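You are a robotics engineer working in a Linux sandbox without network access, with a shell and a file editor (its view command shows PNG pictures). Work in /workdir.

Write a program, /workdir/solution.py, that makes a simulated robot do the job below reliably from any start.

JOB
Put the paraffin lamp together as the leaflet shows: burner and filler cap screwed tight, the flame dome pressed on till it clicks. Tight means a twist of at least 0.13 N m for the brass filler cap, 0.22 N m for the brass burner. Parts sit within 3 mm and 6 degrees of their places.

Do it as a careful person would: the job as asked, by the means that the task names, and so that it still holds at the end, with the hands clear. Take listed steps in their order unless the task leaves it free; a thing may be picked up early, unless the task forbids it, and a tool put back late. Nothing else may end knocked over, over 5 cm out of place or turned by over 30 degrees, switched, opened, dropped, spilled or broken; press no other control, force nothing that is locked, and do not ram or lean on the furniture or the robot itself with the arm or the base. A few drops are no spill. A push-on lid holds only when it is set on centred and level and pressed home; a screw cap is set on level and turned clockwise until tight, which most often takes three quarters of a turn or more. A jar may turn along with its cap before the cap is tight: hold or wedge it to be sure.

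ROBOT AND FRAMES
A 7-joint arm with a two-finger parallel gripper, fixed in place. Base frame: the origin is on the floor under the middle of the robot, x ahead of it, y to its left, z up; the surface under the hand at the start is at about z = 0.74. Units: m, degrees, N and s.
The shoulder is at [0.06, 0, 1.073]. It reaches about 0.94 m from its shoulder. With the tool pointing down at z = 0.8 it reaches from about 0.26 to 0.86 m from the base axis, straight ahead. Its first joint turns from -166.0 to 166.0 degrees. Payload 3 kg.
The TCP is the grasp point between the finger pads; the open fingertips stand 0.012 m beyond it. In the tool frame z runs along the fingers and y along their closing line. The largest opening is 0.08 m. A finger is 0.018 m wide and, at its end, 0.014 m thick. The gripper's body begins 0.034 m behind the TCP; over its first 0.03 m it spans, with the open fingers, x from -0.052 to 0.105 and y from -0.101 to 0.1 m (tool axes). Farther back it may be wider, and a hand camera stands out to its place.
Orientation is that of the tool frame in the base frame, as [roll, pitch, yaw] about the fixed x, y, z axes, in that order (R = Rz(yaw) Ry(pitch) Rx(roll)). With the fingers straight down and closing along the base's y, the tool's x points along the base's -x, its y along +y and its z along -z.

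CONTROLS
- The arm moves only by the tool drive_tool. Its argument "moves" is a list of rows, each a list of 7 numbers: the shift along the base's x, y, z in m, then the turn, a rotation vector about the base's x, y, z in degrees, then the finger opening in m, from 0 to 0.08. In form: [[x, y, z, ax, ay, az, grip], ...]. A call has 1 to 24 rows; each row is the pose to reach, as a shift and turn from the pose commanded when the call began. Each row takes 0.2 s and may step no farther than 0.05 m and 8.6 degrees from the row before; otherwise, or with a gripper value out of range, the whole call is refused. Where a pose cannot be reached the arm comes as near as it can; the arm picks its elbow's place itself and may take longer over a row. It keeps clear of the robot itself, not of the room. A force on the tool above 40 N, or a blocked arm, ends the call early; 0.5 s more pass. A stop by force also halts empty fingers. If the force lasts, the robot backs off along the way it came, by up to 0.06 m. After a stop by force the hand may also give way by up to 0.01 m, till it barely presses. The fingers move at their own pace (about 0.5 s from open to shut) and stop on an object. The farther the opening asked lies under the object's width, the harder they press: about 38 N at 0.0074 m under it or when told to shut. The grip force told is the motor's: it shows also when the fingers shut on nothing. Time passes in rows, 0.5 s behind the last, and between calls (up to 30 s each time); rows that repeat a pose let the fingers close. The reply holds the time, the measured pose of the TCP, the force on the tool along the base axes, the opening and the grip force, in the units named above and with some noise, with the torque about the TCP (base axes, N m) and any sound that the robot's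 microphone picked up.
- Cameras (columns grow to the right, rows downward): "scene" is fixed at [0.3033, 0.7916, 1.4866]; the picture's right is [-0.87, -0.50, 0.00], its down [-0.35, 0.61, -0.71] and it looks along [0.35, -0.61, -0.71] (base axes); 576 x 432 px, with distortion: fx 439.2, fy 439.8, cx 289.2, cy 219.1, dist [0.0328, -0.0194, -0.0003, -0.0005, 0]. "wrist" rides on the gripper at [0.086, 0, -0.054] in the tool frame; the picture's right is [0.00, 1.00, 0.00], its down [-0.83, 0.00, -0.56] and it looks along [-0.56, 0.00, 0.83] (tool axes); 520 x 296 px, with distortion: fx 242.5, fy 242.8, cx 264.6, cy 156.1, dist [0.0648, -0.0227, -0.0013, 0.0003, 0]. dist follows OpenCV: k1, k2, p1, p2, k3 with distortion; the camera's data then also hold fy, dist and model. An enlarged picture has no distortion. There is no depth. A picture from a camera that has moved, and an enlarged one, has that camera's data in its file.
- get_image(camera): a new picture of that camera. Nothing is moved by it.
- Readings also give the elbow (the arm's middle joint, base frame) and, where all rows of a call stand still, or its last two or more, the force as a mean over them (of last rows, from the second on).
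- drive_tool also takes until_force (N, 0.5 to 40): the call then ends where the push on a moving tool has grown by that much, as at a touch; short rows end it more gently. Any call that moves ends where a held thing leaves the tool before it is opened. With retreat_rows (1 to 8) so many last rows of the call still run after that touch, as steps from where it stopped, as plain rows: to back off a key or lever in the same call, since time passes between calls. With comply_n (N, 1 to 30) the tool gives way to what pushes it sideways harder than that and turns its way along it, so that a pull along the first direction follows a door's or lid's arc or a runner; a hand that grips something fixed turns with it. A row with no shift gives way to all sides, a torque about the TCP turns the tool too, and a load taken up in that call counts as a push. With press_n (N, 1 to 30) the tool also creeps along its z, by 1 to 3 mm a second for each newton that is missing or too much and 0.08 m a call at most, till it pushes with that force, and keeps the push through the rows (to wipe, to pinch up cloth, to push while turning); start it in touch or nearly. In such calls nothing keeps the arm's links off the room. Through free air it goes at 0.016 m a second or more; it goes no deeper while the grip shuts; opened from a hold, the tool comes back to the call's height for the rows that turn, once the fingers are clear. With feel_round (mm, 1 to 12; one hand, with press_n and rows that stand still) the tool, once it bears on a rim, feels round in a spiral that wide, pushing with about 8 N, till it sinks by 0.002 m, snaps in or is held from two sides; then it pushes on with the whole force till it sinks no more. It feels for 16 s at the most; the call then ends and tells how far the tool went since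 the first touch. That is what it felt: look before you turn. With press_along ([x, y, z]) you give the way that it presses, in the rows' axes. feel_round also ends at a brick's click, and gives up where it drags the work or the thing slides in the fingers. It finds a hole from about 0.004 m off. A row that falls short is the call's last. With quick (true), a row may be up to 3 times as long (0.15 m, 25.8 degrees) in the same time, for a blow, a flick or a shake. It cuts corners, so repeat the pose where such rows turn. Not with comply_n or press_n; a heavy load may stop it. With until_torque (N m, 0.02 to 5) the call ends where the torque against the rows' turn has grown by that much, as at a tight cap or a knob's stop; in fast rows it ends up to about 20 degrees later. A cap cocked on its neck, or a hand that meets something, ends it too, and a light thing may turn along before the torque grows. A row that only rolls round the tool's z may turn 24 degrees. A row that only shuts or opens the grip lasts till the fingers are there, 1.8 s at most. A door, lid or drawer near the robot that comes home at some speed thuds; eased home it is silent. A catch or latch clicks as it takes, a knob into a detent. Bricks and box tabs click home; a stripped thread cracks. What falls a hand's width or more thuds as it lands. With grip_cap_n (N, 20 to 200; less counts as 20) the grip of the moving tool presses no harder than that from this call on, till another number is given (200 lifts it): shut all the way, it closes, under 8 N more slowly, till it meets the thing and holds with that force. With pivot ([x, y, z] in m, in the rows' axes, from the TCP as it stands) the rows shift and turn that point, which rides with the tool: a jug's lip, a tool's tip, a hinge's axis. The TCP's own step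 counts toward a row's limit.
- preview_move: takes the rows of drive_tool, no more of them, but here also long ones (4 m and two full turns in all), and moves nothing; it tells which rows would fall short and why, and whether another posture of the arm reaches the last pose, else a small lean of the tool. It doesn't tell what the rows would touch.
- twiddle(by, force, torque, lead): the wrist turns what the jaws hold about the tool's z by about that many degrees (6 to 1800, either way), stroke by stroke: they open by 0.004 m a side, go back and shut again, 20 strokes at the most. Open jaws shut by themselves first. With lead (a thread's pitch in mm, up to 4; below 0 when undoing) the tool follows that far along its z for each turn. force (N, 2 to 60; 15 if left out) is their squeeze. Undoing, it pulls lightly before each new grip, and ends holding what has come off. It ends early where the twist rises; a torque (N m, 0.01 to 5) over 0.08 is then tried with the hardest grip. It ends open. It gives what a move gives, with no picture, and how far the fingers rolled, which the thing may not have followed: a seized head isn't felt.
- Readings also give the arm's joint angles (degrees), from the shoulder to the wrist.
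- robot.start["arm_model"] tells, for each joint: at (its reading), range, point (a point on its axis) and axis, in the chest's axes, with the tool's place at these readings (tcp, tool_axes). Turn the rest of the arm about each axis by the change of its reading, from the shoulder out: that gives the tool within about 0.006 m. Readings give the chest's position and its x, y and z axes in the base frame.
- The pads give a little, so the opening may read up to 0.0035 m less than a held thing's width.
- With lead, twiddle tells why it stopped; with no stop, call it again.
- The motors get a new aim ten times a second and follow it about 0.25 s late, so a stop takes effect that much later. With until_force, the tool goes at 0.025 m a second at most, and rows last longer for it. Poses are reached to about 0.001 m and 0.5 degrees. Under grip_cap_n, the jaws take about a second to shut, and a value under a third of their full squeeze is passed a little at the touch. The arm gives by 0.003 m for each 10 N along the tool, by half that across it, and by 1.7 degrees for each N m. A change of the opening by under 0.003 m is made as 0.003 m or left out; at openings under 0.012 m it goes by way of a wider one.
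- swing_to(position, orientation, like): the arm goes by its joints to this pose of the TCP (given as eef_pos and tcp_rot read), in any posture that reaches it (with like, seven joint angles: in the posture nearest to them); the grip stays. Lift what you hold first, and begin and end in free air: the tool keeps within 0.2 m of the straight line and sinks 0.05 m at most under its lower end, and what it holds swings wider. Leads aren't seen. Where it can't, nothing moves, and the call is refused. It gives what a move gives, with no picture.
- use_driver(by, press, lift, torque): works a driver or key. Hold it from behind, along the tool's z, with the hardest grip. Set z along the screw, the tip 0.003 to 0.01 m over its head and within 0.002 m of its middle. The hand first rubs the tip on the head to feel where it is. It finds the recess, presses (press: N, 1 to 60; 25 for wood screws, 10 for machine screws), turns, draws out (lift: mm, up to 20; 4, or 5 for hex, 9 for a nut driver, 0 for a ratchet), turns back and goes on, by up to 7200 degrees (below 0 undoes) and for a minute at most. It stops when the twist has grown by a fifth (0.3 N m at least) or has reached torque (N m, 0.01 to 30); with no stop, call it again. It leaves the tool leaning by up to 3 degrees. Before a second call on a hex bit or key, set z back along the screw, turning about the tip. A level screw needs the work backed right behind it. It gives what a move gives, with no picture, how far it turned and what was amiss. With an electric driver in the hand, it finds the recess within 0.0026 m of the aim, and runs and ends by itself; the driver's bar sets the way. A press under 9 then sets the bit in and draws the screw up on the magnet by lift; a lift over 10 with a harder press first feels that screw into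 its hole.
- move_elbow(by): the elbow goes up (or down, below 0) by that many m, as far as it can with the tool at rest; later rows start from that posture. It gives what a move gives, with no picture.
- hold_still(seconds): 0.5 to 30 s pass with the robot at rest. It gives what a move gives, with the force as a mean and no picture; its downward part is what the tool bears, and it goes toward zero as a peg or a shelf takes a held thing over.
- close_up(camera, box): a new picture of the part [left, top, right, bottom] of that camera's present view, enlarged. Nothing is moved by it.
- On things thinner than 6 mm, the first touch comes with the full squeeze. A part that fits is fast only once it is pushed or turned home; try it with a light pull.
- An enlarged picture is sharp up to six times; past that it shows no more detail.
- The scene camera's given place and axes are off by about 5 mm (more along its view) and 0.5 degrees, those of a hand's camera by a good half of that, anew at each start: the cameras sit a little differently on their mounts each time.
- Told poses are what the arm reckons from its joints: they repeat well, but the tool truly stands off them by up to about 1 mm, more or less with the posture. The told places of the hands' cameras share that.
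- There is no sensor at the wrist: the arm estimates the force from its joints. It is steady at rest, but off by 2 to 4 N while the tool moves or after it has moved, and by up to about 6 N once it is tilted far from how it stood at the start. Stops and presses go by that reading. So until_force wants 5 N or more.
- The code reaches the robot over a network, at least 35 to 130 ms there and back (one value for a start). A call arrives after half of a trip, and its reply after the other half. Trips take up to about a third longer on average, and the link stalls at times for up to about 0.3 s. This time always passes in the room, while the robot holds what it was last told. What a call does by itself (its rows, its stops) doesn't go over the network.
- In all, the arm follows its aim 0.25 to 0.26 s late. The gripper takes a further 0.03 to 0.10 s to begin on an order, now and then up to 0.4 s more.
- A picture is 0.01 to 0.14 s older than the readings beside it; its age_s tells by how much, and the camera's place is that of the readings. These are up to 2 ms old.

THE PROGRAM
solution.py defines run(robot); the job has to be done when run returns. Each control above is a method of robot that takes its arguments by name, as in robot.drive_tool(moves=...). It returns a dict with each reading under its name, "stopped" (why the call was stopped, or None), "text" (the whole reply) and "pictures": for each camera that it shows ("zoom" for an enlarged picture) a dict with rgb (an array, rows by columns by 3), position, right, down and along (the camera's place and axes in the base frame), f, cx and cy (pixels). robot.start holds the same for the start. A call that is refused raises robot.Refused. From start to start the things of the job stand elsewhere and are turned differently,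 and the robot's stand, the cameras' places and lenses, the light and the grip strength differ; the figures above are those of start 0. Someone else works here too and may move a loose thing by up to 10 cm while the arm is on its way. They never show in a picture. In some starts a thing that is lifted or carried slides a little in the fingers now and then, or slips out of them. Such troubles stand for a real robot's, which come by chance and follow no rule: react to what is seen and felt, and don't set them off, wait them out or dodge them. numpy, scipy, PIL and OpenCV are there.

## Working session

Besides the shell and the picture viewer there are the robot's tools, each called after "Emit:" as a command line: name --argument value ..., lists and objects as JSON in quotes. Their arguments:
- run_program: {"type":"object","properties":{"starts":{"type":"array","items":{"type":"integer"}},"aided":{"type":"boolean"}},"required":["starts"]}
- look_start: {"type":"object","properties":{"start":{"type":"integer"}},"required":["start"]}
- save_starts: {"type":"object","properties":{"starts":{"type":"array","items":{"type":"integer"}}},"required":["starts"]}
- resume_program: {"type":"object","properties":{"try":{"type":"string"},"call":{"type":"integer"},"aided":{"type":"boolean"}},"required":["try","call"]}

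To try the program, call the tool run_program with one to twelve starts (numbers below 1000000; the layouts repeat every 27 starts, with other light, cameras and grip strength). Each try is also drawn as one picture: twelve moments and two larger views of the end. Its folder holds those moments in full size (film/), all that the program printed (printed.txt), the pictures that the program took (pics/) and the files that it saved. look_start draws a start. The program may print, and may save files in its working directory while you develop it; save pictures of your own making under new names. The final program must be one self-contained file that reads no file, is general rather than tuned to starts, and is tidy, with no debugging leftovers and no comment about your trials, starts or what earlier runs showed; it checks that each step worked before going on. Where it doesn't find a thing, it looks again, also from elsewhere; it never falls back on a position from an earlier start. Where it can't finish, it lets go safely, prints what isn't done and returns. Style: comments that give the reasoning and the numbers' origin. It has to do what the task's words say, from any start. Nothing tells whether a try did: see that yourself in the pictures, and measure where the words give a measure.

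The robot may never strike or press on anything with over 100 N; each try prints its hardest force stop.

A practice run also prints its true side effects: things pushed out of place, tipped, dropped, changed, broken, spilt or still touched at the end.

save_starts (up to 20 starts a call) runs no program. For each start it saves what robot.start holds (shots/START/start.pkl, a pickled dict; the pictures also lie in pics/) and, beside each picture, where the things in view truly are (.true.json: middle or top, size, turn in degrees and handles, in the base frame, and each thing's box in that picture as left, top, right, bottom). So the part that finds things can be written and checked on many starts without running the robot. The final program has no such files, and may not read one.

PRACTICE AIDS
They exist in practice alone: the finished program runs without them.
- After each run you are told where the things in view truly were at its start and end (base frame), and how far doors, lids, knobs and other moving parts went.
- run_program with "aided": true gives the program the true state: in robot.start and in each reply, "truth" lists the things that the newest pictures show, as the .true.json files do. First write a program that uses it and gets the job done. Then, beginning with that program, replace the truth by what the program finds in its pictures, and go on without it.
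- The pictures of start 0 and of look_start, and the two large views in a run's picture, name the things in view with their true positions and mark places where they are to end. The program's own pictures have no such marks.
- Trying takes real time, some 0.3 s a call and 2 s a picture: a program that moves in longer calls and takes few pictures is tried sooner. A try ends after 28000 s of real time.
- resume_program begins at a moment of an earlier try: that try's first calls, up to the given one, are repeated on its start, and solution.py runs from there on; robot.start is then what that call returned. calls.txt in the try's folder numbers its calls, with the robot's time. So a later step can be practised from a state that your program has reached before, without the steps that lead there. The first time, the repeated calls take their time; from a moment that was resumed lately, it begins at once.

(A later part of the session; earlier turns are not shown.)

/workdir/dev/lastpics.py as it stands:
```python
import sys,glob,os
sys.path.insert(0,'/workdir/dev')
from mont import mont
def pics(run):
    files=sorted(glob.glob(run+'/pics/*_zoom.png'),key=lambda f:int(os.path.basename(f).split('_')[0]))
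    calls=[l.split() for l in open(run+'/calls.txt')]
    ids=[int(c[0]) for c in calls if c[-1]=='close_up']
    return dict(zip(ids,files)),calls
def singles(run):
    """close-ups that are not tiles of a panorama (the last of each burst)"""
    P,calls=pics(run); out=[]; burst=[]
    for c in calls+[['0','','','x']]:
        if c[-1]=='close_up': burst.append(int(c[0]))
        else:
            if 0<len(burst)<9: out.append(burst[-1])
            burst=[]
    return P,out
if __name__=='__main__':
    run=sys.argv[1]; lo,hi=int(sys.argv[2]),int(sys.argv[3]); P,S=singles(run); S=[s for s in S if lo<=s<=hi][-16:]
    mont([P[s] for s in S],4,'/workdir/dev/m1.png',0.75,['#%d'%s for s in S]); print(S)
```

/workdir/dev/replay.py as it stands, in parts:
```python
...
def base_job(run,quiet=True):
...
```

```bash
cd /workdir; mkdir -p dev/old_base; cp dev/base_*.pkl dev/old_base/; rm dev/base_*.pkl; cat > dev/g9.py <<'EOF'
import sys; sys.path.insert(0,'/workdir/dev')
from replay import *
for n in map(int,sys.argv[1:]):
    j,get,panos=base_job('runs/048_start%d'%n)
    m,ps,u=pickle.load(open('/workdir/dev/old_base/base_%d.pkl'%n,'rb'))
    print(n,[(p.name,None if p.pose is None or q is None else round(1000*float(np.linalg.norm(p.pose.p-q[0])),1)) for p,q in zip(j.kit.all,ps)],flush=True)
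EOF
time (python dev/g9.py 112 113 114 & python dev/g9.py 120 123; wait)
```

```text
find tank 0.89 (array([793.8,  77.9, 743.6]), 0) 
filler [846.2  86.2 820. ] [201.   9.]
find leaflet 0.84 (array([1007.3,  304.6,  867. ]), 58) 
find shade 0.90 (array([ 532. , -335. ,  743.2]), 0) 
find shade ring 0.82 (array([757.5, -89.8, 742.4]), 0) 
find glass chimney 0.64 (array([444.1, 269.4, 743.7]), 0) 
find wick block 0.88 (array([627.6, 246.8, 743.1]), 0) 
find chimney holder 0.90 (array([540.9,  45.7, 742.6]), 0) 
find cork washer 0.82 (array([572.7, -71.6, 754.4]), 0) 
find washer board 0.84 (array([560.4, -94.5, 747.8]), 0) 
find burner 0.87 (array([710.7, 412.4, 740.2]), 0) 
find flame dome 0.85 (array([668.2,  72.7, 740.5]), 0) 
find wick tube 0.71 (array([740.2, 206.6, 739.7]), 0) 
find filler cap 0.81 (array([ 648.9, -275. ,  740.1]), 0) 
find red washer 0.95 (array([655.5, 146.4, 740.1]), 0) 
calibrated 0.92 [-5.1 -2.   3.8] [ 0.8  2.4 -0.8] [795.6  81.9 739.9] [795.8  81.9 820.1] [847.7  91.9 820. ] 
find red washer 0.96 (array([657.1, 147.6, 739.5]), 0) 
find filler cap 0.82 (array([ 650.5, -269.1,  740.4]), 0) 
find wick tube 0.71 (array([740.5, 206.2, 738.9]), 0) 
find cork washer 0.81 (array([574.5, -73.2, 753.3]), 0) 
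find burner 0.87 (array([709.7, 413.8, 739.1]), 0) 
find shade ring 0.82 (array([759.8, -90.4, 738.9]), 0) 
find chimney holder 0.91 (array([543.4,  49.4, 739.5]), 0) 
find flame dome 0.84 (array([668.3,  77.5, 739.4]), 0) 
find glass chimney 0.64 (array([446.5, 271.2, 742. ]), 0) 
find shade 0.90 (array([ 535.5, -335.8,  739.1]), 0) 
find wick block 0.89 (array([628.1, 249.5, 741.9]), 0) 
find washer board 0.84 (array([563.1, -95.7, 744.4]), 0) 
112 [('tank', 0.0), ('burner neck', 0.0), ('filler neck', 0.0), ('leaflet', 0.0), ('shade', 0.0), ('shade ring', 0.0), ('glass chimney', 0.1), ('wick block', 0.0), ('chimney holder', 0.0), ('cork washer', 20.0), ('washer board', 1.3), ('burner', 0.0), ('flame dome', 0.0), ('wick tube', 0.2), ('filler cap', 0.0), ('red washer', 0.0)]
find tank 0.84 (array([548.5, 250.3, 742.3]), 0) 
filler [579.7 207.4 820. ] [246.   26.5]
find leaflet 0.76 (array([987.4, 368.5, 863.3]), 58) 
find shade 0.90 (array([ 570.7, -133.5,  741. ]), 0) 
find shade ring 0.79 (array([766.5,  19.5, 740.6]), 0) 
find glass chimney 0.70 (array([639.4, 517.3, 740.6]), 0) 
find wick block 0.87 (array([577. , 401.1, 740.9]), 0) 
find chimney holder 0.83 (array([467.4, 489. , 739.7]), 0) 
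find cork washer 0.83 (array([516.2,  81.4, 754.2]), 0) 
find washer board 0.90 (array([525.2,  57.6, 746.7]), 0) 
find burner 0.86 (array([722.3, 441. , 739.9]), 0) 
find flame dome 0.82 (array([762.3, 313.2, 739.6]), 0) 
find wick tube 0.70 (array([805.7, 155.9, 739.1]), 0) 
find filler cap 0.83 (array([ 816.5, -252.9,  740.2]), 0) 
find red washer 0.47 (array([725.1,  66.9, 740. ]), 0) 
calibrated 0.92 [-1.5  1.9  1.9] [ 0.1 -2.6  5. ] [548.3 251.3 739.9] [548.4 251.2 820. ] [579.3 208.2 820. ] 
find red washer 0.49 (array([723.3,  65.6, 740.1]), 0) 
find filler cap 0.84 (array([ 812.4, -253. ,  740.7]), 0) 
find wick tube 0.71 (array([804.1, 152.9, 739.9]), 0) 
find cork washer 0.82 (array([518.9,  81. , 753.7]), 0) 
find burner 0.86 (array([722.1, 438.2, 739.5]), 0) 
find shade ring 0.80 (array([768.5,  17.1, 738.9]), 0) 
find chimney holder 0.83 (array([468.9, 488.9, 738.5]), 0) 
find flame dome 0.82 (array([765.7, 308.7, 739.6]), 0) 
find glass chimney 0.70 (array([640.6, 515.3, 739.4]), 0) 
find shade 0.91 (array([ 568.8, -132.9,  739.4]), 0) 
find wick block 0.87 (array([580. , 400.2, 740.1]), 0) 
find washer board 0.88 (array([527.9,  57.7, 744.7]), 0) 
120 [('tank', 0.0), ('burner neck', 0.0), ('filler neck', 0.0), ('leaflet', 0.0), ('shade', 0.0), ('shade ring', 0.0), ('glass chimney', 0.0), ('wick block', 0.3), ('chimney holder', 0.0), ('cork washer', 1.8), ('washer board', 1.2), ('burner', 0.0), ('flame dome', 0.0), ('wick tube', 1.6), ('filler cap', 0.0), ('red washer', 7.5)]
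find tank 0.87 (array([ 389.5, -298.2,  741.3]), 0) 
filler [ 348.4 -331.6  820. ] [250.6  15.2]
find leaflet 0.89 (array([ 945.1, -411. ,  870.5]), 58) 
find shade 0.90 (array([ 281.7, -743.5,  740.6]), 0) 
find shade ring 0.76 (array([ 483. , -649.4,  738.6]), 0) 
find glass chimney 0.59 (array([ 668. , -331.6,  741.1]), 0) 
find wick block 0.84 (array([ 590.6, -233.9,  742.3]), 0) 
find chimney holder 0.85 (array([ 778.3, -197.9,  739.1]), 0) 
find cork washer 0.76 (array([ 446.9, -495.2,  741.1]), 0) 
find washer board 0.85 (array([ 414.8, -498.6,  747.5]), 0) 
find burner 0.74 (array([ 606.9, -567.3,  738.7]), 0) 
find flame dome 0.73 (array([553.1, -74.5, 739.4]), 0) 
find wick tube 0.62 (array([ 690.5, -252.2,  739.1]), 0) 
find filler cap 0.72 (array([ 138.4, -439.6,  740.7]), 0) 
find red washer 0.95 (array([ 588.5, -447.5,  739.4]), 0) 
calibrated 0.88 [-0.3 -1.1  2. ] [ 0.9 -0.7 -2.5] [ 390.  -300.2  740. ] [ 390.  -300.2  820.1] [ 349.1 -333.8  820.3] 
find red washer 0.95 (array([ 584. , -445.7,  739. ]), 0) 
find filler cap 0.74 (array([ 136.5, -439. ,  741. ]), 0) 
find wick tube 0.62 (array([ 686.5, -252.2,  738.8]), 0) 
find cork washer 0.77 (array([ 442.9, -493.4,  741.7]), 0) 
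find burner 0.74 (array([ 604.8, -565.8,  739.6]), 0) 
find shade ring 0.76 (array([ 481.2, -648.1,  736.3]), 0) 
find chimney holder 0.83 (array([ 773.8, -198. ,  738.6]), 0) 
find flame dome 0.73 (array([551.5, -76.2, 739.1]), 0) 
find glass chimney 0.60 (array([ 667.4, -332.1,  740.3]), 0) 
find shade 0.90 (array([ 281.6, -744.1,  740.2]), 0) 
find wick block 0.83 (array([ 585.6, -233.2,  741.7]), 0) 
find washer board 0.84 (array([ 413.5, -499.5,  746.3]), 0) 
113 [('tank', 0.0), ('burner neck', 0.0), ('filler neck', 0.0), ('leaflet', 0.0), ('shade', 0.0), ('shade ring', 0.0), ('glass chimney', 0.0), ('wick block', 0.0), ('chimney holder', 0.0), ('cork washer', 2.0), ('washer board', 3.3), ('burner', 0.1), ('flame dome', 0.0), ('wick tube', 0.1), ('filler cap', 0.5), ('red washer', 0.0)]
find tank 0.87 (array([723.8, 184.7, 745.3]), 0) 
filler [688.4 224.  820. ] [190.9  14.1]
find leaflet 0.87 (array([979.3, 211.6, 874.4]), 58) 
find shade 0.88 (array([ 396.9, -282.6,  743.3]), 0) 
find shade ring 0.77 (array([ 872.5, -241.5,  744.2]), 0) 
find glass chimney 0.65 (array([500.9, 312.9, 743.2]), 0) 
find wick block 0.87 (array([576.9, 204.5, 742.7]), 0) 
find chimney holder 0.85 (array([473.3, 200.2, 741.3]), 0) 
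find cork washer 0.83 (array([441.7, -66.7, 754.8]), 0) 
find washer board 0.91 (array([442.3, -88. , 748.4]), 0) 
find burner 0.77 (array([414.3, 304.6, 742.3]), 0) 
find flame dome 0.78 (array([714.3, 404.1, 740.5]), 0) 
find wick tube 0.69 (array([649.3, 497.5, 739.6]), 0) 
find filler cap 0.89 (array([741.8, -43.7, 741.4]), 0) 
find red washer 0.95 (array([656.9, -73.1, 740. ]), 0) 
calibrated 0.91 [-6.9 -0.4  3.5] [ 2.9  0.5 -0. ] [727.2 186.1 739.9] [727.2 186.1 819.9] [692.3 226.  819.9] 
find red washer 0.95 (array([657.6, -74.8, 739.5]), 0) 
find filler cap 0.90 (array([740.7, -45.9, 741.9]), 0) 
find wick tube 0.69 (array([650.6, 493.8, 738.2]), 0) 
find cork washer 0.81 (array([445.2, -65.1, 753.5]), 0) 
find burner 0.78 (array([416.4, 306.4, 741.9]), 0) 
find shade ring 0.79 (array([ 872.8, -241.8,  740.6]), 0) 
find chimney holder 0.86 (array([476.6, 200.1, 738.5]), 0) 
find flame dome 0.79 (array([712. , 404.4, 740. ]), 0) 
find glass chimney 0.70 (array([504.3, 311.6, 740.9]), 0) 
find shade 0.88 (array([ 400.6, -283.6,  739.4]), 0) 
find wick block 0.87 (array([579.1, 201.2, 740.9]), 0) 
find washer board 0.92 (array([445.5, -89.2, 744.4]), 0) 
123 [('tank', 0.0), ('burner neck', 0.0), ('filler neck', 0.0), ('leaflet', 0.0), ('shade', 0.0), ('shade ring', 0.0), ('glass chimney', 0.0), ('wick block', 0.0), ('chimney holder', 0.0), ('cork washer', 4.0), ('washer board', 1.1), ('burner', 0.0), ('flame dome', 0.0), ('wick tube', 0.0), ('filler cap', 0.0), ('red washer', 0.0)]
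find tank 0.91 (array([705.4,  59.9, 736.2]), 0) 
filler [708.2   7.  820. ] [215.9  13. ]
find leaflet 0.97 (array([995. , 258.9, 871.9]), 58) 
find shade 0.90 (array([ 709.7, -414.8,  734.6]), 0) 
find shade ring 0.84 (array([ 823. , -177.3,  732.4]), 0) 
find glass chimney 0.65 (array([766.2, 429.7, 740.5]), 0) 
find wick block 0.88 (array([678.1, 201.2, 738. ]), 0) 
find chimney holder 0.91 (array([641.3, 303.3, 736.7]), 0) 
find cork washer 0.81 (array([636. , -64.1, 753. ]), 0) 
find washer board 0.92 (array([641.4, -90. , 739.4]), 0) 
find burner 0.90 (array([594. , 415.9, 738.7]), 0) 
find flame dome 0.81 (array([825.1, 114.5, 738.8]), 0) 
find wick tube 0.71 (array([710. , -93.7, 738.8]), 0) 
find filler cap 0.86 (array([839.6,  -9.8, 739.9]), 0) 
find red washer 0.95 (array([821.4, -65.2, 738.7]), 0) 
calibrated 0.95 [ 2.6 -1.  -4.2] [-2.   3.   4.6] [704.7  59.3 739.9] [704.9  59.3 819.9] [705.9   6.4 819.9] 
find red washer 0.94 (array([829. , -63.7, 739.6]), 0) 
find filler cap 0.86 (array([849.5,  -6.9, 739.7]), 0) 
find wick tube 0.71 (array([715.5, -92.2, 739.5]), 0) 
find cork washer 0.81 (array([634.2, -64.9, 752.2]), 0) 
find burner 0.90 (array([595.5, 418.5, 740.2]), 0) 
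find shade ring 0.84 (array([ 824.8, -177. ,  738.6]), 0) 
find chimney holder 0.91 (array([641.6, 304.6, 738.8]), 0) 
find flame dome 0.84 (array([827.3, 113.8, 739.3]), 0) 
find glass chimney 0.65 (array([770.1, 431.5, 740.3]), 0) 
find shade 0.91 (array([ 710.1, -415.1,  738.3]), 0) 
find wick block 0.89 (array([677.7, 201.6, 739.9]), 0) 
find washer board 0.91 (array([643.8, -88.4, 744.2]), 0) 
114 [('tank', 0.0), ('burner neck', 0.0), ('filler neck', 0.0), ('leaflet', 0.0), ('shade', 0.0), ('shade ring', 0.0), ('glass chimney', 0.0), ('wick block', 0.0), ('chimney holder', 0.0), ('cork washer', 0.0), ('washer board', 1.0), ('burner', 0.0), ('flame dome', 0.0), ('wick tube', 0.0), ('filler cap', 0.0), ('red washer', 0.0)]
real	3m9.515s
user	5m11.005s
sys	0m2.124s
```

```bash
cd /workdir; for n in 112 113 120; do echo == $n; python - <<EOF
import json,glob
for f in sorted(glob.glob('shots/$n/pics/*scene*.true.json'))[:1]:
    for t in json.load(open(f)) if isinstance(json.load(open(f)),list) else json.load(open(f)).get('things',[]):
        if 'washer' in str(t.get('name','')): print({k:t[k] for k in t if k!='box'})
EOF
done; ls shots/120 shots/120/pics; cat src/d_find.py
```

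```text
== 112
{'name': 'small red washer', 'centre': [0.658, 0.147, 0.742], 'size': [0.027, 0.027, 0.004], 'yaw': 153.0, 'tilt': 0, 'foot_top_z': [0.74, 0.744]}
{'name': 'cork washer', 'centre': [0.575, -0.074, 0.756], 'size': [0.042, 0.042, 0.004], 'yaw': -116.0, 'tilt': 0, 'foot_top_z': [0.754, 0.758]}
{'name': 'washer board', 'centre': [0.564, -0.096, 0.747], 'size': [0.11, 0.056, 0.014], 'yaw': -116.0, 'tilt': 0, 'foot_top_z': [0.74, 0.754]}
== 113
{'name': 'small red washer', 'centre': [0.583, -0.446, 0.742], 'size': [0.027, 0.027, 0.004], 'yaw': -79.0, 'tilt': 0, 'foot_top_z': [0.74, 0.744]}
{'name': 'cork washer', 'centre': [0.437, -0.49, 0.756], 'size': [0.042, 0.042, 0.004], 'yaw': -155.0, 'tilt': 0, 'foot_top_z': [0.754, 0.758]}
{'name': 'washer board', 'centre': [0.414, -0.5, 0.747], 'size': [0.11, 0.056, 0.014], 'yaw': -155.0, 'tilt': 0, 'foot_top_z': [0.74, 0.754]}
== 120
{'name': 'small red washer', 'centre': [0.718, 0.066, 0.753], 'size': [0.027, 0.027, 0.004], 'yaw': -14.0, 'tilt': 65, 'foot_top_z': [0.737, 0.768]}
{'name': 'cork washer', 'centre': [0.519, 0.079, 0.756], 'size': [0.042, 0.042, 0.004], 'yaw': -68.0, 'tilt': 0, 'foot_top_z': [0.754, 0.758]}
{'name': 'washer board', 'centre': [0.528, 0.056, 0.747], 'size': [0.11, 0.056, 0.014], 'yaw': -68.0, 'tilt': 0, 'foot_top_z': [0.74, 0.754]}
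shots/120:
pics
start.pkl

shots/120/pics:
000_scene.json
000_scene.png
000_scene.true.json
000_wrist.json
000_wrist.png
000_wrist.true.json

# ---------------------------------------------------------------------------------------------
# Finding

def best_of(leads):
    return max(leads, key=lambda lead: lead[0], default=(0.0, None))


class Finder:
    """Finds things by combing the table with their outlines. A lead is a score and a pose."""

    # A score is about the share of the outline that lies on edges; chance gives under half.
    SURE = 0.6   # a thing in plain view
    FAIR = 0.45  # enough for a thing in shadow or partly hidden, if nothing suits better
    CELL = 0.06  # an outline is drawn once for a square this wide

    def __init__(self, kit, linkage):
        self.kit, self.linkage = kit, linkage
        self.table = self.points(0.01, 0.25, 0.97)
        self.usual = 0  # the clutter on the table before anything was touched

    def points(self, spacing, near, far):
        """Points on the table within these distances of the shoulder."""
        points = grid(span(far + 0.1, spacing), span(far + 0.1, spacing), [TABLE])
        distance = self.linkage.polar(points)[1]
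        return points[(distance > near) & (distance < far)]

    def clutter(self, views, but=None):
        """For each point of the table: how rich it is in edges that no known thing explains."""
        others = self.kit.placed(but)
        edges, free = sum(view.clutter(self.table + 0.01 * UP, others) for view in views)
        return edges / (free + 0.5)

    def judge(self, part, pose, views, shift, turns=(0, 0, 0)):
        """The lead for the part after fitting it within that shift and those turns of the pose."""
        shape, others = part.shape, self.kit.placed(but=part)
        pose, share = fit(shape, pose, Pose(pose.out(shape.middle), pose.R), views,
                          [3 * MM] * 3 + list(turns), [shift, shift, 0, *turns], others)
        unchanged = np.zeros((1, 6))
        along = [scan(shape, pose, pose, view, unchanged, 1.5 / view.scale(pose.p), others)[0]
                 for view in views]
        score = np.sqrt(share * max(0, *along)) * self.kit.has_room(part, pose)
        if not self.kit.sits(part, pose):  # there it is half hidden and mirrors the tank's green
            seen = min(1, 1.2 * max(view.cover(shape, pose, others) for view in views))
            score *= np.sqrt(seen) * max(view.likeness(part, pose, others) for view in views)
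        return score, pose

    def rests(self, part, tumbled):
        """Ways in which the thing may stand, with its middle over the origin."""
        kit, shape = self.kit, part.shape
        if part is kit.board:
            return [Pose(UP * 4 * MM, turn(UP * yaw)) for yaw in range(0, 180, 6)]
        if part is kit.leaflet:  # an A3 sheet that leans back
            facing = self.linkage.polar(kit.tank.pose.p)[0] + span(45, 5)
            return [Pose(UP * 0.131, turn(UP * yaw) @ turn([0, -58, 0])) for yaw in facing]
        if part is kit.cork and not tumbled:  # on the table, or on its board
            return [Pose(UP * 0), Pose(UP * 14 * MM)]
        ways = [(0, 0)]
        if tumbled:  # upside down, on its side, or leaning on something
            yaws = range(0, 360, 30 if shape.reach < 0.025 else 15)
            ways += [(180, 0), *grid(shape.lies or [60], yaws), *grid([30], yaws[::2])]
        turns = [turn(UP * yaw) @ turn([0, tilt, 0]) for tilt, yaw in ways]
        return [Pose(np.r_[-R[:2] @ shape.middle, -(shape.skin @ R[2]).min()], R) for R in turns]

    def spots(self, part, within):
        """The cells of the table within that distance of the thing's last place."""
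        kit = self.kit
        spots = self.points(self.CELL, *((0.7, 1.2) if part is kit.leaflet else (0.25, 0.97)))
        if part is kit.board and part.pose is None:  # it carries the cork washer
            part, within = kit.cork, 0.02
        if part.pose is not None:
            spots = spots[np.linalg.norm((spots - part.middle)[:, :2], axis=1) < within + self.CELL]
        return spots

    @staticmethod
    def odds(part, places):
        """From 1 down: how likely the thing has got to these places from its last known one."""
        if part.sought is None:
            return 1
        return 1 / (1 + (np.linalg.norm((places - part.sought)[..., :2], axis=-1) / 0.6) ** 2)

    def suspects(self, part, views):
        """The cells where a fallen part may lie: where new edges show, and on the lamp."""
        kit, spots = self.kit, self.spots(part, 2.0)
        if part.pose is None:  # it has lain so from the outset
            return spots
        new = np.maximum(0, self.clutter(views, but=part) - 1.5 * self.usual - 0.01)
        distance = np.linalg.norm(spots[:, None] - self.table[new > 0], axis=2)
        amount = np.exp(-(distance / (part.shape.reach + 0.02)) ** 2) @ new[new > 0]
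        amount *= self.odds(part, spots)
        heights = [kit.filler.seat] + [kit.holder.seat] * kit.ring.on_lamp
        tops = kit.tank.pose.p + grid([-0.03, 0.03], [-0.03, 0.03], heights)
        dbg('suspects', [(mm(spots[k, :2]), round(amount[k], 1)) for k in np.argsort(-amount)[:4]])
        best = np.argsort(-amount)[:12]
        return np.vstack([spots[best[amount[best] > amount.max() / 4]], tops])

    def comb(self, part, view, spots, tumbled, count=5):
        """So many of the best leads that one view gives for the part around these spots."""
        shape, others = part.shape, self.kit.placed(but=part)
        rests = self.rests(part, tumbled)
        step = 3 * MM if len(rests) < 3 else max(4 * MM, shape.reach / 25)
        shifts = grid(span(self.CELL / 2, step), span(self.CELL / 2, step), *[[0]] * 4)
        leads = []
        for spot, rest in itertools.product(spots[view.inside(view.project(spots), -30)], rests):
            pose = Pose(spot + rest.p, rest.R)
            score = scan(shape, pose, Pose(pose.p), view, shifts, step)
            leads.append((score.max(), Pose(pose.p + shifts[score.argmax(), :3], rest.R)))
        leads = sorted(leads, key=lambda lead: -lead[0])[:40 + len(leads) // 20]
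        leads.sort(key=lambda lead: -lead[0] * view.likeness(part, lead[1])
                   * view.cover(shape, lead[1], others) ** 0.5)
        turns = (0, 0, 3) if isinstance(shape, Slab) else (15 * tumbled, 15 * tumbled, 0)
        leads = [self.judge(part, pose, [view], step, turns) for _, pose in leads[:count]]
        return sorted(leads, key=lambda lead: -lead[0])

    def find(self, part, views, within, tumbled=False, enough=FAIR):
        """Looks for the thing where it was, then elsewhere; tells if it has been found."""
        def best(leads):
            rated = []
            for score, pose in leads:
                middle = pose.out(part.shape.middle)
                score *= 0.75 ** sum(np.linalg.norm(middle - place) < 0.02 for place in part.missed)
                rated.append((score * self.odds(part, middle), (score, pose)))
            return best_of(rated)[1] or (0.0, None)

        leads = [self.judge(part, part.pose, [view], 12 * MM) for view in views if part.pose]
        if part.pose and part.sought is None:  # leads that prove false are not to draw it away
            part.sought = part.middle
        if best(leads)[0] < self.SURE and not tumbled:
            spots = self.spots(part, within)
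            leads += [lead for view in views for lead in self.comb(part, view, spots, False)]
        elif best(leads)[0] < self.SURE:
            # Among so many poses, a lead only counts if the other views bear it out.
            spots = self.suspects(part, views)
            found = [lead for view in views for lead in self.comb(part, view, spots, True)]
            found.sort(key=lambda lead: -lead[0])
            leads += [self.judge(part, pose, views, 3 * MM, (8, 8, 0)) for _, pose in found[:6]]
            if self.kit.base[part].on_lamp:  # it may also have fallen onto its seat
                seat = Pose(self.kit.seat_of(part) + UP * part.proud)
                leads.append(self.judge(part, seat, views, 3 * MM))
        score, pose = best(leads)
        dbg('find', part.name, '%.2f' % score, None if pose is None else (mm(pose.p), round(pose.tilt)), tru(part))
        if score > enough:
            sunk = TABLE - pose.out(part.shape.skin)[:, 2].min()
            # Only the board is sure to lie on the table itself; its face is 4 mm over it.
            sunk = sunk + 4 * MM if part is self.kit.board else max(0, sunk)
            part.pose = Pose(pose.p + UP * sunk, pose.R)
        return score > enough

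    def find_lamp(self, views, within):
        """Finds the tank, and how it is turned: its filler neck stands 53 mm from its axis."""
        kit, tank = self.kit, self.kit.tank
        riders = {part: part.pose for part in kit.all[1:]
                  if part.on_lamp or part.pose and kit.sits(part, part.pose)}
        floor = TABLE if tank.pose is None else tank.pose.p[2]
        for part in riders:
            part.pose = None  # they go wherever the tank has gone
        found = self.find(tank, views, within)
        if found:
            top = kit.cap if kit.cap.on_lamp else kit.filler
            ways, scores = Shape.ring(53 * MM, top.seat, 120)[0], 0
            for view in views:
                pose = self.judge(tank, tank.pose, [view], 12 * MM)[1]
                scores += scan(top.shape, pose, Pose(pose.p), view, np.c_[ways, 0 * ways], 2 * MM)
            tank.pose = Pose(np.r_[tank.pose.p[:2], floor])
            for part, pose in riders.items():
                aside = ways[scores.argmax(), :2] * (part in (kit.filler, kit.red, kit.cap))
                height = pose.p[2] if pose else floor + part.seat
                riders[part] = Pose(np.r_[tank.pose.p[:2] + aside, height])
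            dbg('filler', mm(riders[kit.filler].p), np.sort(scores)[[-1, -8]] * 100)
        for part, pose in riders.items():
            part.pose = pose
        return found

    def settle(self, part, pose, views):
        """The lead after fitting place, height and tilt to close views from two sides."""
        shape, others = part.shape, self.kit.placed(but=part)
        middle = pose.out(shape.middle)
        first = max(views, key=lambda view: view.cover(shape, pose, others))
        # One picture fixes the line of sight on which it lies, the other the place on that line.
        sight = Pose(middle, turn(swing(UP, unit(first.camera.p - middle))))
        for pictures, search in (([first], [0.022, 0.022, 0]), (views, [2 * MM, 2 * MM, 0.025])):
            pose = fit(shape, pose, sight, pictures, [3 * MM] * 3 + [0] * 3, search + [0] * 3,
                       others)[0]
        return self.judge(part, pose, views, 1.5 * MM, (15, 15, 0))

    def study(self, part, views):
        """Finds how the part stands from two close views; tells if it is there."""
        shape = part.shape
        leads = [best_of([self.judge(part, part.pose, views, 1.5 * MM, (5, 5, 0)),
                          self.settle(part, part.pose, views)])]
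        if leads[0][0] < self.SURE or part.fell and not self.kit.sits(part, leads[0][1]):
            spot = np.r_[part.middle[:2], max(TABLE, part.skin[:, 2].min())]
            poses = [pose for view in views
                     for _, pose in self.comb(part, view, spot[None], True, 16)[:3]]
            flip = Pose(2 * shape.middle, turn([180, 0, 0]))
            leads += [self.settle(part, pose, views) for pose in poses]
            leads += [self.settle(part, best_of(leads)[1] * flip, views)]
            # A pose that explains more edges wins: a cap's top would also fit over its mouth.
            others = self.kit.placed(but=part)
            count = lambda pose: sum(len(view.outline(shape, pose, others)[0]) for view in views)
            leads = [max(leads, key=lambda lead: (lead[0] - 0.25) * count(lead[1]))]
            if leads[0][1].tilt > 90 and part in (self.kit.red, self.kit.cork):
                leads = [(leads[0][0], leads[0][1] * flip)]  # a washer has no wrong side
        score, pose = leads[0]
        dbg('study', part.name, '%.2f' % score, mm(pose.p), 'moved', mm(pose.p - part.pose.p), 'tilt %.1f' % pose.tilt, tru(part))
        there = score > (0.42 if shape.glass else 0.5)  # glass shows only faint edges
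        if there:
            part.pose, part.sought = pose, None
        return there
```

```bash
cd /workdir; python dev/final.py; cp solution.py dev/final_v4.py; rm -rf dev/src_v4; cp -r src dev/src_v4; python -c "import solution"; time (python dev/dry.py 4 & python dev/dry.py 16; wait)
```

```text
1865 lines
unused: []
unused local outline {'eye'}
unused local hides {'eye'}
dev words: []
L4 rows 1975 cpu 30 j6 19 |  | red: hid 0 gap 14 yaw -40 lean 0 | cap: hid 0 gap 20 yaw 100 lean 0, sweep 310 | tube: hid 0 gap 20 yaw -40 lean 0 | cork: hid 0 gap 46 yaw 70 lean 0 | burner: hid 0 gap 38 yaw 70 lean 0, sweep 310, sweep 120 | ring: hid 0 gap 43 yaw -25 lean 0 | holder: hid 0 gap 32 yaw 10 lean 13 | dome: hid 0 gap 9 yaw 30 lean -4 | chimney: hid 0 gap 23 yaw -30 lean 0 | shade: hid 0 gap 11 yaw 70 lean 60
L16 rows 2067 cpu 31 j6 17 |  | red: hid 0 gap 33 yaw -30 lean 0 | cap: hid 0 gap 37 yaw 10 lean 13, sweep 310 | tube: hid 0 gap 22 yaw -10 lean 8 | cork: hid 0 gap 46 yaw 70 lean 0 | burner: hid 0 gap 38 yaw 70 lean 0, sweep 310, sweep 120 | ring: hid 0 gap 37 yaw -25 lean 0 | holder: hid 0 gap 32 yaw 10 lean 13 | dome: hid 0 gap 19 yaw -70 lean 0 | chimney: hid 0 gap 19 yaw 160 lean 32 | shade: hid 0 gap 11 yaw 110 lean 60
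real	0m31.528s
user	0m58.673s
sys	0m1.517s
```

Emit:
run_program --starts '[124,125,126,127,128,129,130,131,132,133,134,135]' --aided false

```text
start 124: the program ran to its end; ended at 762 s after 583 calls; force stops 0; side effects: none; picture: runs/050_start124/film.png
truly, at the start (base frame, m): paraffin lamp tank middle [0.744, 0.097, 0.787], turned 34.0 degrees; small red washer middle [0.57, -0.019, 0.742], turned -8.0 degrees; wick tube middle [0.462, 0.242, 0.777], turned 141.0 degrees; cork washer middle [0.618, -0.101, 0.756], turned -75.0 degrees; shade ring middle [0.788, -0.139, 0.747], turned -98.0 degrees; chimney holder middle [0.503, 0.081, 0.748], turned -29.0 degrees; glass chimney middle [0.843, 0.411, 0.81], turned 43.0 degrees; lamp shade middle [0.788, -0.324, 0.789], turned -133.0 degrees; brass filler cap middle [0.482, -0.102, 0.748], turned 18.0 degrees; brass burner middle [0.649, 0.404, 0.757], turned 0.0 degrees; steel flame dome middle [0.711, 0.236, 0.751], turned -119.0 degrees; wick block middle [0.63, 0.25, 0.763], turned -90.0 degrees
truly, at the end (base frame, m): paraffin lamp tank middle [0.744, 0.098, 0.787], turned 33.0 degrees; shade ring middle [0.744, 0.098, 0.851], turned -8.0 degrees; chimney holder middle [0.744, 0.099, 0.856], turned -2.0 degrees; glass chimney middle [0.745, 0.099, 0.922], turned -88.0 degrees; lamp shade middle [0.743, 0.099, 0.897], turned -141.0 degrees; steel flame dome middle [0.744, 0.098, 0.869], turned -26.0 degrees
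The lamp is put together.

start 125: the program ran to its end; ended at 764 s after 583 calls; force stops 0; side effects: none; picture: runs/050_start125/film.png
truly, at the start (base frame, m): paraffin lamp tank middle [0.758, 0.026, 0.787], turned -20.0 degrees; small red washer middle [0.41, -0.205, 0.742], turned 8.0 degrees; wick tube middle [0.543, 0.512, 0.777], turned 74.0 degrees; cork washer middle [0.504, -0.099, 0.756], turned -117.0 degrees; shade ring middle [0.697, -0.201, 0.747], turned -76.0 degrees; chimney holder middle [0.699, 0.184, 0.748], turned 113.0 degrees; glass chimney middle [0.584, 0.116, 0.81], turned -31.0 degrees; lamp shade middle [0.615, -0.392, 0.789], turned -11.0 degrees; brass filler cap middle [0.556, -0.021, 0.748], turned -38.0 degrees; brass burner middle [0.534, 0.326, 0.757], turned 8.0 degrees; steel flame dome middle [0.745, 0.347, 0.751], turned -145.0 degrees; wick block middle [0.58, 0.2, 0.763], turned -90.0 degrees
truly, at the end (base frame, m): paraffin lamp tank middle [0.759, 0.026, 0.787], turned -20.0 degrees; shade ring middle [0.76, 0.025, 0.851], turned 10.0 degrees; glass chimney middle [0.759, 0.024, 0.922], turned 28.0 degrees; lamp shade middle [0.76, 0.025, 0.897], turned 36.0 degrees; washer board middle [0.493, -0.121, 0.747], turned -117.0 degrees
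The lamp is put together.

start 126: the program ran to its end; ended at 750 s after 577 calls; force stops 0; side effects: none; picture: runs/050_start126/film.png
truly, at the start (base frame, m): paraffin lamp tank middle [0.739, 0.192, 0.787], turned -171.0 degrees; small red washer middle [0.595, 0.118, 0.742], turned 165.0 degrees; wick tube middle [0.677, 0.372, 0.777], turned 164.0 degrees; cork washer middle [0.567, -0.084, 0.756], turned -89.0 degrees; shade ring middle [0.733, -0.071, 0.747], turned 34.0 degrees; chimney holder middle [0.454, 0.121, 0.748], turned -136.0 degrees; glass chimney middle [0.764, 0.327, 0.81], turned -30.0 degrees; lamp shade middle [0.615, -0.311, 0.789], turned -43.0 degrees; brass filler cap middle [0.5, -0.053, 0.748], turned -69.0 degrees; brass burner middle [0.494, 0.306, 0.757], turned -37.0 degrees; steel flame dome middle [0.782, 0.496, 0.751], turned 40.0 degrees; wick block middle [0.58, 0.25, 0.763], turned -90.0 degrees
truly, at the end (base frame, m): paraffin lamp tank middle [0.738, 0.192, 0.787], turned -171.0 degrees; small red washer middle [0.686, 0.184, 0.822], turned 179.0 degrees; shade ring middle [0.737, 0.192, 0.851], turned 119.0 degrees; chimney holder middle [0.739, 0.192, 0.856], turned -108.0 degrees; glass chimney middle [0.738, 0.193, 0.922], turned 31.0 degrees; lamp shade middle [0.737, 0.191, 0.897], turned 42.0 degrees; brass filler cap middle [0.686, 0.184, 0.832], turned -23.0 degrees; steel flame dome middle [0.738, 0.192, 0.869], turned -99.0 degrees; washer board middle [0.568, -0.109, 0.747], turned -89.0 degrees
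The lamp is put together.

start 127: the program ran to its end; ended at 908 s after 665 calls; force stops 0; side effects: none; picture: runs/050_start127/film.png
truly, at the start (base frame, m): paraffin lamp tank middle [0.745, 0.074, 0.787], turned 34.0 degrees; small red washer middle [0.57, 0.157, 0.742], turned -35.0 degrees; wick tube middle [0.722, 0.279, 0.777], turned 161.0 degrees; cork washer middle [0.516, -0.093, 0.756], turned -64.0 degrees; shade ring middle [0.711, -0.116, 0.747], turned -91.0 degrees; chimney holder middle [0.45, 0.42, 0.748], turned 150.0 degrees; glass chimney middle [0.476, 0.253, 0.81], turned -137.0 degrees; lamp shade middle [0.635, -0.292, 0.789], turned -160.0 degrees; brass filler cap middle [0.458, 0.01, 0.748], turned 85.0 degrees; brass burner middle [0.652, 0.483, 0.757], turned -74.0 degrees; steel flame dome middle [0.793, 0.365, 0.751], turned 41.0 degrees; wick block middle [0.58, 0.25, 0.763], turned -90.0 degrees
truly, at the end (base frame, m): paraffin lamp tank middle [0.745, 0.074, 0.787], turned 35.0 degrees; shade ring middle [0.746, 0.075, 0.851], turned -45.0 degrees; glass chimney middle [0.746, 0.074, 0.922], turned -91.0 degrees; lamp shade middle [0.747, 0.074, 0.897], turned -127.0 degrees; wick block middle [0.58, 0.25, 0.763], turned -90.0 degrees
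Looking again: the shade ring is no longer seen in the fingers.
Looking again: the shade ring slid down in the fingers.
The lamp is put together.

start 128: the program ran to its end; ended at 777 s after 579 calls; force stops 0; side effects: none; picture: runs/050_start128/film.png
truly, at the start (base frame, m): paraffin lamp tank middle [0.831, 0.164, 0.787], turned 105.0 degrees; small red washer middle [0.66, 0.162, 0.742], turned -175.0 degrees; wick tube middle [0.503, 0.498, 0.777], turned -94.0 degrees; cork washer middle [0.508, 0.093, 0.756], turned -117.0 degrees; shade ring middle [0.816, -0.051, 0.747], turned -149.0 degrees; chimney holder middle [0.407, 0.329, 0.748], turned 60.0 degrees; glass chimney middle [0.533, 0.289, 0.81], turned -123.0 degrees; lamp shade middle [0.768, -0.301, 0.789], turned -33.0 degrees; brass filler cap middle [0.624, -0.133, 0.748], turned -39.0 degrees; brass burner middle [0.844, 0.371, 0.757], turned 149.0 degrees; steel flame dome middle [0.774, 0.343, 0.751], turned -74.0 degrees; washer board middle [0.496, 0.071, 0.747], turned -117.0 degrees
truly, at the end (base frame, m): paraffin lamp tank middle [0.831, 0.165, 0.787], turned 104.0 degrees; shade ring middle [0.83, 0.165, 0.851], turned -152.0 degrees; chimney holder middle [0.831, 0.165, 0.856], turned 109.0 degrees; glass chimney middle [0.831, 0.166, 0.922], turned -3.0 degrees; lamp shade middle [0.83, 0.166, 0.897], turned 22.0 degrees; washer board middle [0.496, 0.071, 0.747], turned -117.0 degrees; wick block middle [0.63, 0.3, 0.763], turned -90.0 degrees
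The lamp is put together.

start 129: the program ran to its end; ended at 818 s after 650 calls; force stops 0; side effects: none; picture: runs/050_start129/film.png
truly, at the start (base frame, m): paraffin lamp tank middle [0.69, 0.039, 0.787], turned -127.0 degrees; small red washer middle [0.555, 0.136, 0.742], turned -72.0 degrees; wick tube middle [0.433, 0.107, 0.777], turned 155.0 degrees; cork washer middle [0.601, -0.179, 0.756], turned -77.0 degrees; shade ring middle [0.748, -0.148, 0.747], turned 177.0 degrees; chimney holder middle [0.715, 0.323, 0.748], turned -117.0 degrees; glass chimney middle [0.685, 0.203, 0.81], turned -167.0 degrees; lamp shade middle [0.665, -0.371, 0.789], turned -136.0 degrees; brass filler cap middle [0.506, -0.142, 0.748], turned 103.0 degrees; brass burner middle [0.574, 0.313, 0.757], turned 165.0 degrees; steel flame dome middle [0.59, 0.483, 0.751], turned -55.0 degrees; wick block middle [0.58, 0.2, 0.763], turned -90.0 degrees
truly, at the end (base frame, m): paraffin lamp tank middle [0.69, 0.039, 0.787], turned -127.0 degrees; shade ring middle [0.69, 0.038, 0.851], turned -101.0 degrees; chimney holder middle [0.69, 0.039, 0.856], turned -180.0 degrees; glass chimney middle [0.691, 0.04, 0.922], turned -111.0 degrees; lamp shade middle [0.691, 0.039, 0.897], turned -121.0 degrees; steel flame dome middle [0.69, 0.039, 0.869], turned -113.0 degrees; wick block middle [0.58, 0.2, 0.763], turned -90.0 degrees
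The lamp is put together.

start 130: the program ran to its end; ended at 1495 s after 1588 calls; force stops 0; side effects: none; picture: runs/050_start130/film.png
truly, at the start (base frame, m): paraffin lamp tank middle [0.818, 0.086, 0.787], turned 56.0 degrees; small red washer middle [0.591, 0.027, 0.742], turned 178.0 degrees; wick tube middle [0.737, 0.361, 0.777], turned -138.0 degrees; cork washer middle [0.504, -0.016, 0.756], turned -77.0 degrees; shade ring middle [0.821, -0.122, 0.747], turned -73.0 degrees; chimney holder middle [0.465, 0.244, 0.748], turned 155.0 degrees; glass chimney middle [0.776, 0.271, 0.81], turned -1.0 degrees; lamp shade middle [0.788, -0.33, 0.789], turned 109.0 degrees; brass filler cap middle [0.639, -0.017, 0.748], turned -39.0 degrees; brass burner middle [0.481, 0.066, 0.757], turned -96.0 degrees; steel flame dome middle [0.6, 0.101, 0.751], turned 144.0 degrees; washer board middle [0.509, -0.041, 0.747], turned -77.0 degrees
truly, at the end (base frame, m): paraffin lamp tank middle [0.818, 0.086, 0.787], turned 56.0 degrees; small red washer middle [0.848, 0.13, 0.822], turned -83.0 degrees; wick tube middle [0.818, 0.086, 0.831], turned -90.0 degrees; cork washer middle [0.818, 0.086, 0.822], turned -178.0 degrees; shade ring middle [0.821, -0.122, 0.747], turned -73.0 degrees; chimney holder middle [0.465, 0.244, 0.748], turned 155.0 degrees; glass chimney middle [0.878, 0.222, 0.765], turned -146.0 degrees; lamp shade middle [0.788, -0.33, 0.789], turned 109.0 degrees; brass filler cap middle [0.848, 0.13, 0.832], turned 45.0 degrees; brass burner middle [0.599, -0.212, 0.757], turned 51.0 degrees; steel flame dome middle [0.6, 0.101, 0.751], turned 144.0 degrees; washer board middle [0.509, -0.041, 0.747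], turned -77.0 degrees; wick block middle [0.63, 0.2, 0.763], turned -90.0 degrees
Looking again: the glass chimney is not where it was.
Looking again: the hand has no room to put the burner on.
Looking again: the glass chimney is not where it was.
Looking again: the glass chimney is not where it was.
Looking again: the hand has no room to put the burner on.
Looking again: the hand has no room to put the burner on.
Looking again: the hand has no room to put the burner on.
Looking again: the hand has no room to put the burner on.
Looking again: the hand has no room to put the burner on.
Looking again: the hand has no room to put the burner on.
Looking again: the burner slipped out of the fingers.
Looking again: the hand has no room to put the burner on.
Looking again: the hand has no room to put the burner on.
Looking again: the hand has no room to put the burner on.
Looking again: the burner slipped out of the fingers.
Looking again: the hand has no room to put the burner on.
Looking again: the hand has no room to put the burner on.
Looking again: the hand has no room to put the burner on.
Looking again: the hand has no room to put the burner on.
Looking again: the hand has no room to put the burner on.
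Stopped: it went wrong too often. Not done: burner, shade ring, chimney holder, flame dome, glass chimney, shade.

start 131: the program ran to its end; ended at 1088 s after 943 calls; force stops 0; side effects: none; picture: runs/050_start131/film.png
truly, at the start (base frame, m): paraffin lamp tank middle [0.584, 0.152, 0.787], turned 35.0 degrees; small red washer middle [0.714, 0.073, 0.742], turned 13.0 degrees; wick tube middle [0.688, 0.448, 0.777], turned -75.0 degrees; cork washer middle [0.591, 0.003, 0.756], turned -87.0 degrees; shade ring middle [0.786, -0.041, 0.747], turned 171.0 degrees; chimney holder middle [0.772, 0.353, 0.748], turned -14.0 degrees; glass chimney middle [0.659, 0.514, 0.81], turned 94.0 degrees; lamp shade middle [0.717, -0.254, 0.789], turned -129.0 degrees; brass filler cap middle [0.512, -0.107, 0.748], turned 7.0 degrees; brass burner middle [0.5, 0.483, 0.757], turned -67.0 degrees; steel flame dome middle [0.785, 0.212, 0.751], turned 0.0 degrees; wick block middle [0.63, 0.3, 0.763], turned -90.0 degrees
truly, at the end (base frame, m): paraffin lamp tank middle [0.585, 0.152, 0.787], turned 35.0 degrees; shade ring middle [0.584, 0.152, 0.851], turned -159.0 degrees; chimney holder middle [0.584, 0.151, 0.856], turned 105.0 degrees; glass chimney middle [0.583, 0.151, 0.922], turned 136.0 degrees; lamp shade middle [0.584, 0.152, 0.897], turned 29.0 degrees; brass filler cap middle [0.628, 0.182, 0.832], turned -55.0 degrees; steel flame dome middle [0.585, 0.152, 0.869], turned -77.0 degrees
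Looking again: the filler cap is not where it was.
Looking again: the filler cap slipped out of the fingers.
Looking again: the filler cap slipped out of the fingers.
Looking again: the flame dome slipped out of the fingers.
Looking again: the shade slipped out of the fingers.
The lamp is put together.

start 132: the program ran to its end; ended at 772 s after 624 calls; force stops 0; side effects: none; picture: runs/050_start132/film.png
truly, at the start (base frame, m): paraffin lamp tank middle [0.671, 0.111, 0.787], turned -23.0 degrees; small red washer middle [0.405, 0.112, 0.742], turned 50.0 degrees; wick tube middle [0.442, 0.327, 0.777], turned 24.0 degrees; cork washer middle [0.528, -0.068, 0.756], turned -77.0 degrees; shade ring middle [0.682, -0.088, 0.747], turned -68.0 degrees; chimney holder middle [0.725, 0.308, 0.748], turned 146.0 degrees; glass chimney middle [0.703, 0.453, 0.81], turned 5.0 degrees; lamp shade middle [0.569, -0.316, 0.789], turned 78.0 degrees; brass filler cap middle [0.445, -0.07, 0.748], turned 35.0 degrees; brass burner middle [0.627, 0.318, 0.757], turned -11.0 degrees; steel flame dome middle [0.472, 0.206, 0.751], turned 105.0 degrees; washer board middle [0.534, -0.093, 0.747], turned -77.0 degrees
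truly, at the end (base frame, m): paraffin lamp tank middle [0.672, 0.11, 0.787], turned -23.0 degrees; shade ring middle [0.671, 0.111, 0.851], turned 62.0 degrees; glass chimney middle [0.671, 0.11, 0.922], turned 50.0 degrees; lamp shade middle [0.67, 0.111, 0.897], turned 130.0 degrees; brass filler cap middle [0.72, 0.089, 0.832], turned 121.0 degrees; wick block middle [0.53, 0.3, 0.763], turned -90.0 degrees
Looking again: the filler cap is not where it was.
The lamp is put together.

start 133: the program ran to its end; ended at 833 s after 666 calls; force stops 0; side effects: none; picture: runs/050_start133/film.png
truly, at the start (base frame, m): paraffin lamp tank middle [0.59, 0.045, 0.787], turned -86.0 degrees; small red washer middle [0.447, -0.044, 0.742], turned 9.0 degrees; wick tube middle [0.72, 0.173, 0.777], turned -147.0 degrees; cork washer middle [0.598, -0.089, 0.756], turned -81.0 degrees; shade ring middle [0.8, -0.033, 0.747], turned 148.0 degrees; chimney holder middle [0.64, 0.309, 0.748], turned -50.0 degrees; glass chimney middle [0.626, 0.428, 0.81], turned -56.0 degrees; lamp shade middle [0.63, -0.324, 0.789], turned -145.0 degrees; brass filler cap middle [0.419, -0.243, 0.748], turned -64.0 degrees; brass burner middle [0.521, 0.325, 0.757], turned -2.0 degrees; steel flame dome middle [0.789, 0.253, 0.751], turned 104.0 degrees; wick block middle [0.58, 0.2, 0.763], turned -90.0 degrees
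truly, at the end (base frame, m): paraffin lamp tank middle [0.59, 0.044, 0.787], turned -87.0 degrees; small red washer middle [0.592, -0.008, 0.822], turned 53.0 degrees; shade ring middle [0.59, 0.045, 0.851], turned 93.0 degrees; chimney holder middle [0.59, 0.044, 0.856], turned -62.0 degrees; glass chimney middle [0.59, 0.044, 0.922], turned -18.0 degrees; lamp shade middle [0.59, 0.044, 0.897], turned 169.0 degrees; steel flame dome middle [0.59, 0.044, 0.869], turned 153.0 degrees; wick block middle [0.58, 0.2, 0.763], turned -90.0 degrees
Looking again: the chimney holder is not where it was.
Looking again: the flame dome slipped out of the fingers.
The lamp is put together.

start 134: the program ran to its end; ended at 739 s after 614 calls; force stops 0; side effects: none; picture: runs/050_start134/film.png
truly, at the start (base frame, m): paraffin lamp tank middle [0.495, 0.16, 0.787], turned -77.0 degrees; small red washer middle [0.692, 0.194, 0.742], turned 155.0 degrees; wick tube middle [0.404, 0.393, 0.777], turned -93.0 degrees; cork washer middle [0.618, -0.087, 0.756], turned -113.0 degrees; shade ring middle [0.824, 0.102, 0.747], turned 86.0 degrees; chimney holder middle [0.556, 0.401, 0.748], turned 65.0 degrees; glass chimney middle [0.591, 0.503, 0.81], turned -136.0 degrees; lamp shade middle [0.767, -0.192, 0.789], turned 132.0 degrees; brass filler cap middle [0.657, 0.009, 0.748], turned 134.0 degrees; brass burner middle [0.724, 0.345, 0.757], turned -146.0 degrees; steel flame dome middle [0.661, 0.462, 0.751], turned 2.0 degrees; washer board middle [0.608, -0.11, 0.747], turned -113.0 degrees
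truly, at the end (base frame, m): paraffin lamp tank middle [0.494, 0.16, 0.787], turned -77.0 degrees; shade ring middle [0.494, 0.161, 0.851], turned 2.0 degrees; chimney holder middle [0.494, 0.16, 0.856], turned 96.0 degrees; glass chimney middle [0.494, 0.161, 0.922], turned -89.0 degrees; lamp shade middle [0.495, 0.161, 0.897], turned 118.0 degrees; steel flame dome middle [0.494, 0.16, 0.869], turned 25.0 degrees; wick block middle [0.53, 0.3, 0.763], turned -90.0 degrees
Looking again: the red washer is not where it was.
The lamp is put together.

start 135: the program ran to its end; ended at 753 s after 623 calls; force stops 0; side effects: none; picture: runs/050_start135/film.png
truly, at the start (base frame, m): paraffin lamp tank middle [0.576, 0.15, 0.787], turned -31.0 degrees; small red washer middle [0.79, -0.194, 0.742], turned 175.0 degrees; wick tube middle [0.744, 0.155, 0.777], turned 153.0 degrees; cork washer middle [0.546, -0.006, 0.756], turned -119.0 degrees; shade ring middle [0.819, -0.036, 0.747], turned -170.0 degrees; chimney holder middle [0.506, 0.504, 0.748], turned 43.0 degrees; glass chimney middle [0.768, 0.318, 0.81], turned 162.0 degrees; lamp shade middle [0.572, -0.291, 0.789], turned -150.0 degrees; brass filler cap middle [0.666, -0.118, 0.748], turned -85.0 degrees; brass burner middle [0.676, 0.44, 0.757], turned -138.0 degrees; steel flame dome middle [0.8, 0.166, 0.751], turned 50.0 degrees; wick block middle [0.58, 0.3, 0.763], turned -90.0 degrees
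truly, at the end (base frame, m): paraffin lamp tank middle [0.577, 0.149, 0.787], turned -32.0 degrees; small red washer middle [0.622, 0.12, 0.822], turned -85.0 degrees; shade ring middle [0.577, 0.148, 0.851], turned -120.0 degrees; chimney holder middle [0.578, 0.148, 0.856], turned 82.0 degrees; glass chimney middle [0.577, 0.148, 0.922], turned -134.0 degrees; lamp shade middle [0.578, 0.148, 0.897], turned -175.0 degrees; brass filler cap middle [0.622, 0.12, 0.832], turned -85.0 degrees; steel flame dome middle [0.577, 0.149, 0.869], turned 68.0 degrees; washer board middle [0.533, -0.028, 0.747], turned -119.0 degrees; wick block middle [0.58, 0.3, 0.763], turned -90.0 degrees
Looking again: the shade ring is not where it was.
The lamp is put together.
```

```bash
cd /workdir; cmp solution.py dev/final_v4.py && echo same; ls runs | tail -14; cat runs/050_start130/printed.txt; cat dev/ends.py
```

```text
same
048_start122
048_start123
050_start124
050_start125
050_start126
050_start127
050_start128
050_start129
050_start130
050_start131
050_start132
050_start133
050_start134
050_start135
Looking again: the glass chimney is not where it was.
Looking again: the hand has no room to put the burner on.
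Looking again: the glass chimney is not where it was.
Looking again: the glass chimney is not where it was.
Looking again: the hand has no room to put the burner on.
Looking again: the hand has no room to put the burner on.
Looking again: the hand has no room to put the burner on.
Looking again: the hand has no room to put the burner on.
Looking again: the hand has no room to put the burner on.
Looking again: the hand has no room to put the burner on.
Looking again: the burner slipped out of the fingers.
Looking again: the hand has no room to put the burner on.
Looking again: the hand has no room to put the burner on.
Looking again: the hand has no room to put the burner on.
Looking again: the burner slipped out of the fingers.
Looking again: the hand has no room to put the burner on.
Looking again: the hand has no room to put the burner on.
Looking again: the hand has no room to put the burner on.
Looking again: the hand has no room to put the burner on.
Looking again: the hand has no room to put the burner on.
Stopped: it went wrong too often. Not done: burner, shade ring, chimney holder, flame dome, glass chimney, shade.
import sys,glob
from PIL import Image
ds=sorted(sum([glob.glob('/workdir/runs/%s_start*'%a) for a in sys.argv[1:]],[]))
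ims=[Image.open(d+'/film.png').crop((40,600,1280,1000)).resize((775,250),Image.LANCZOS) for d in ds]
M=Image.new('RGB',(1550,250*((len(ims)+1)//2)))
for k,i in enumerate(ims): M.paste(i,(775*(k%2),250*(k//2)))
M.save('/workdir/dev/m1.png'); print([d.split('/')[-1] for d in ds])
```

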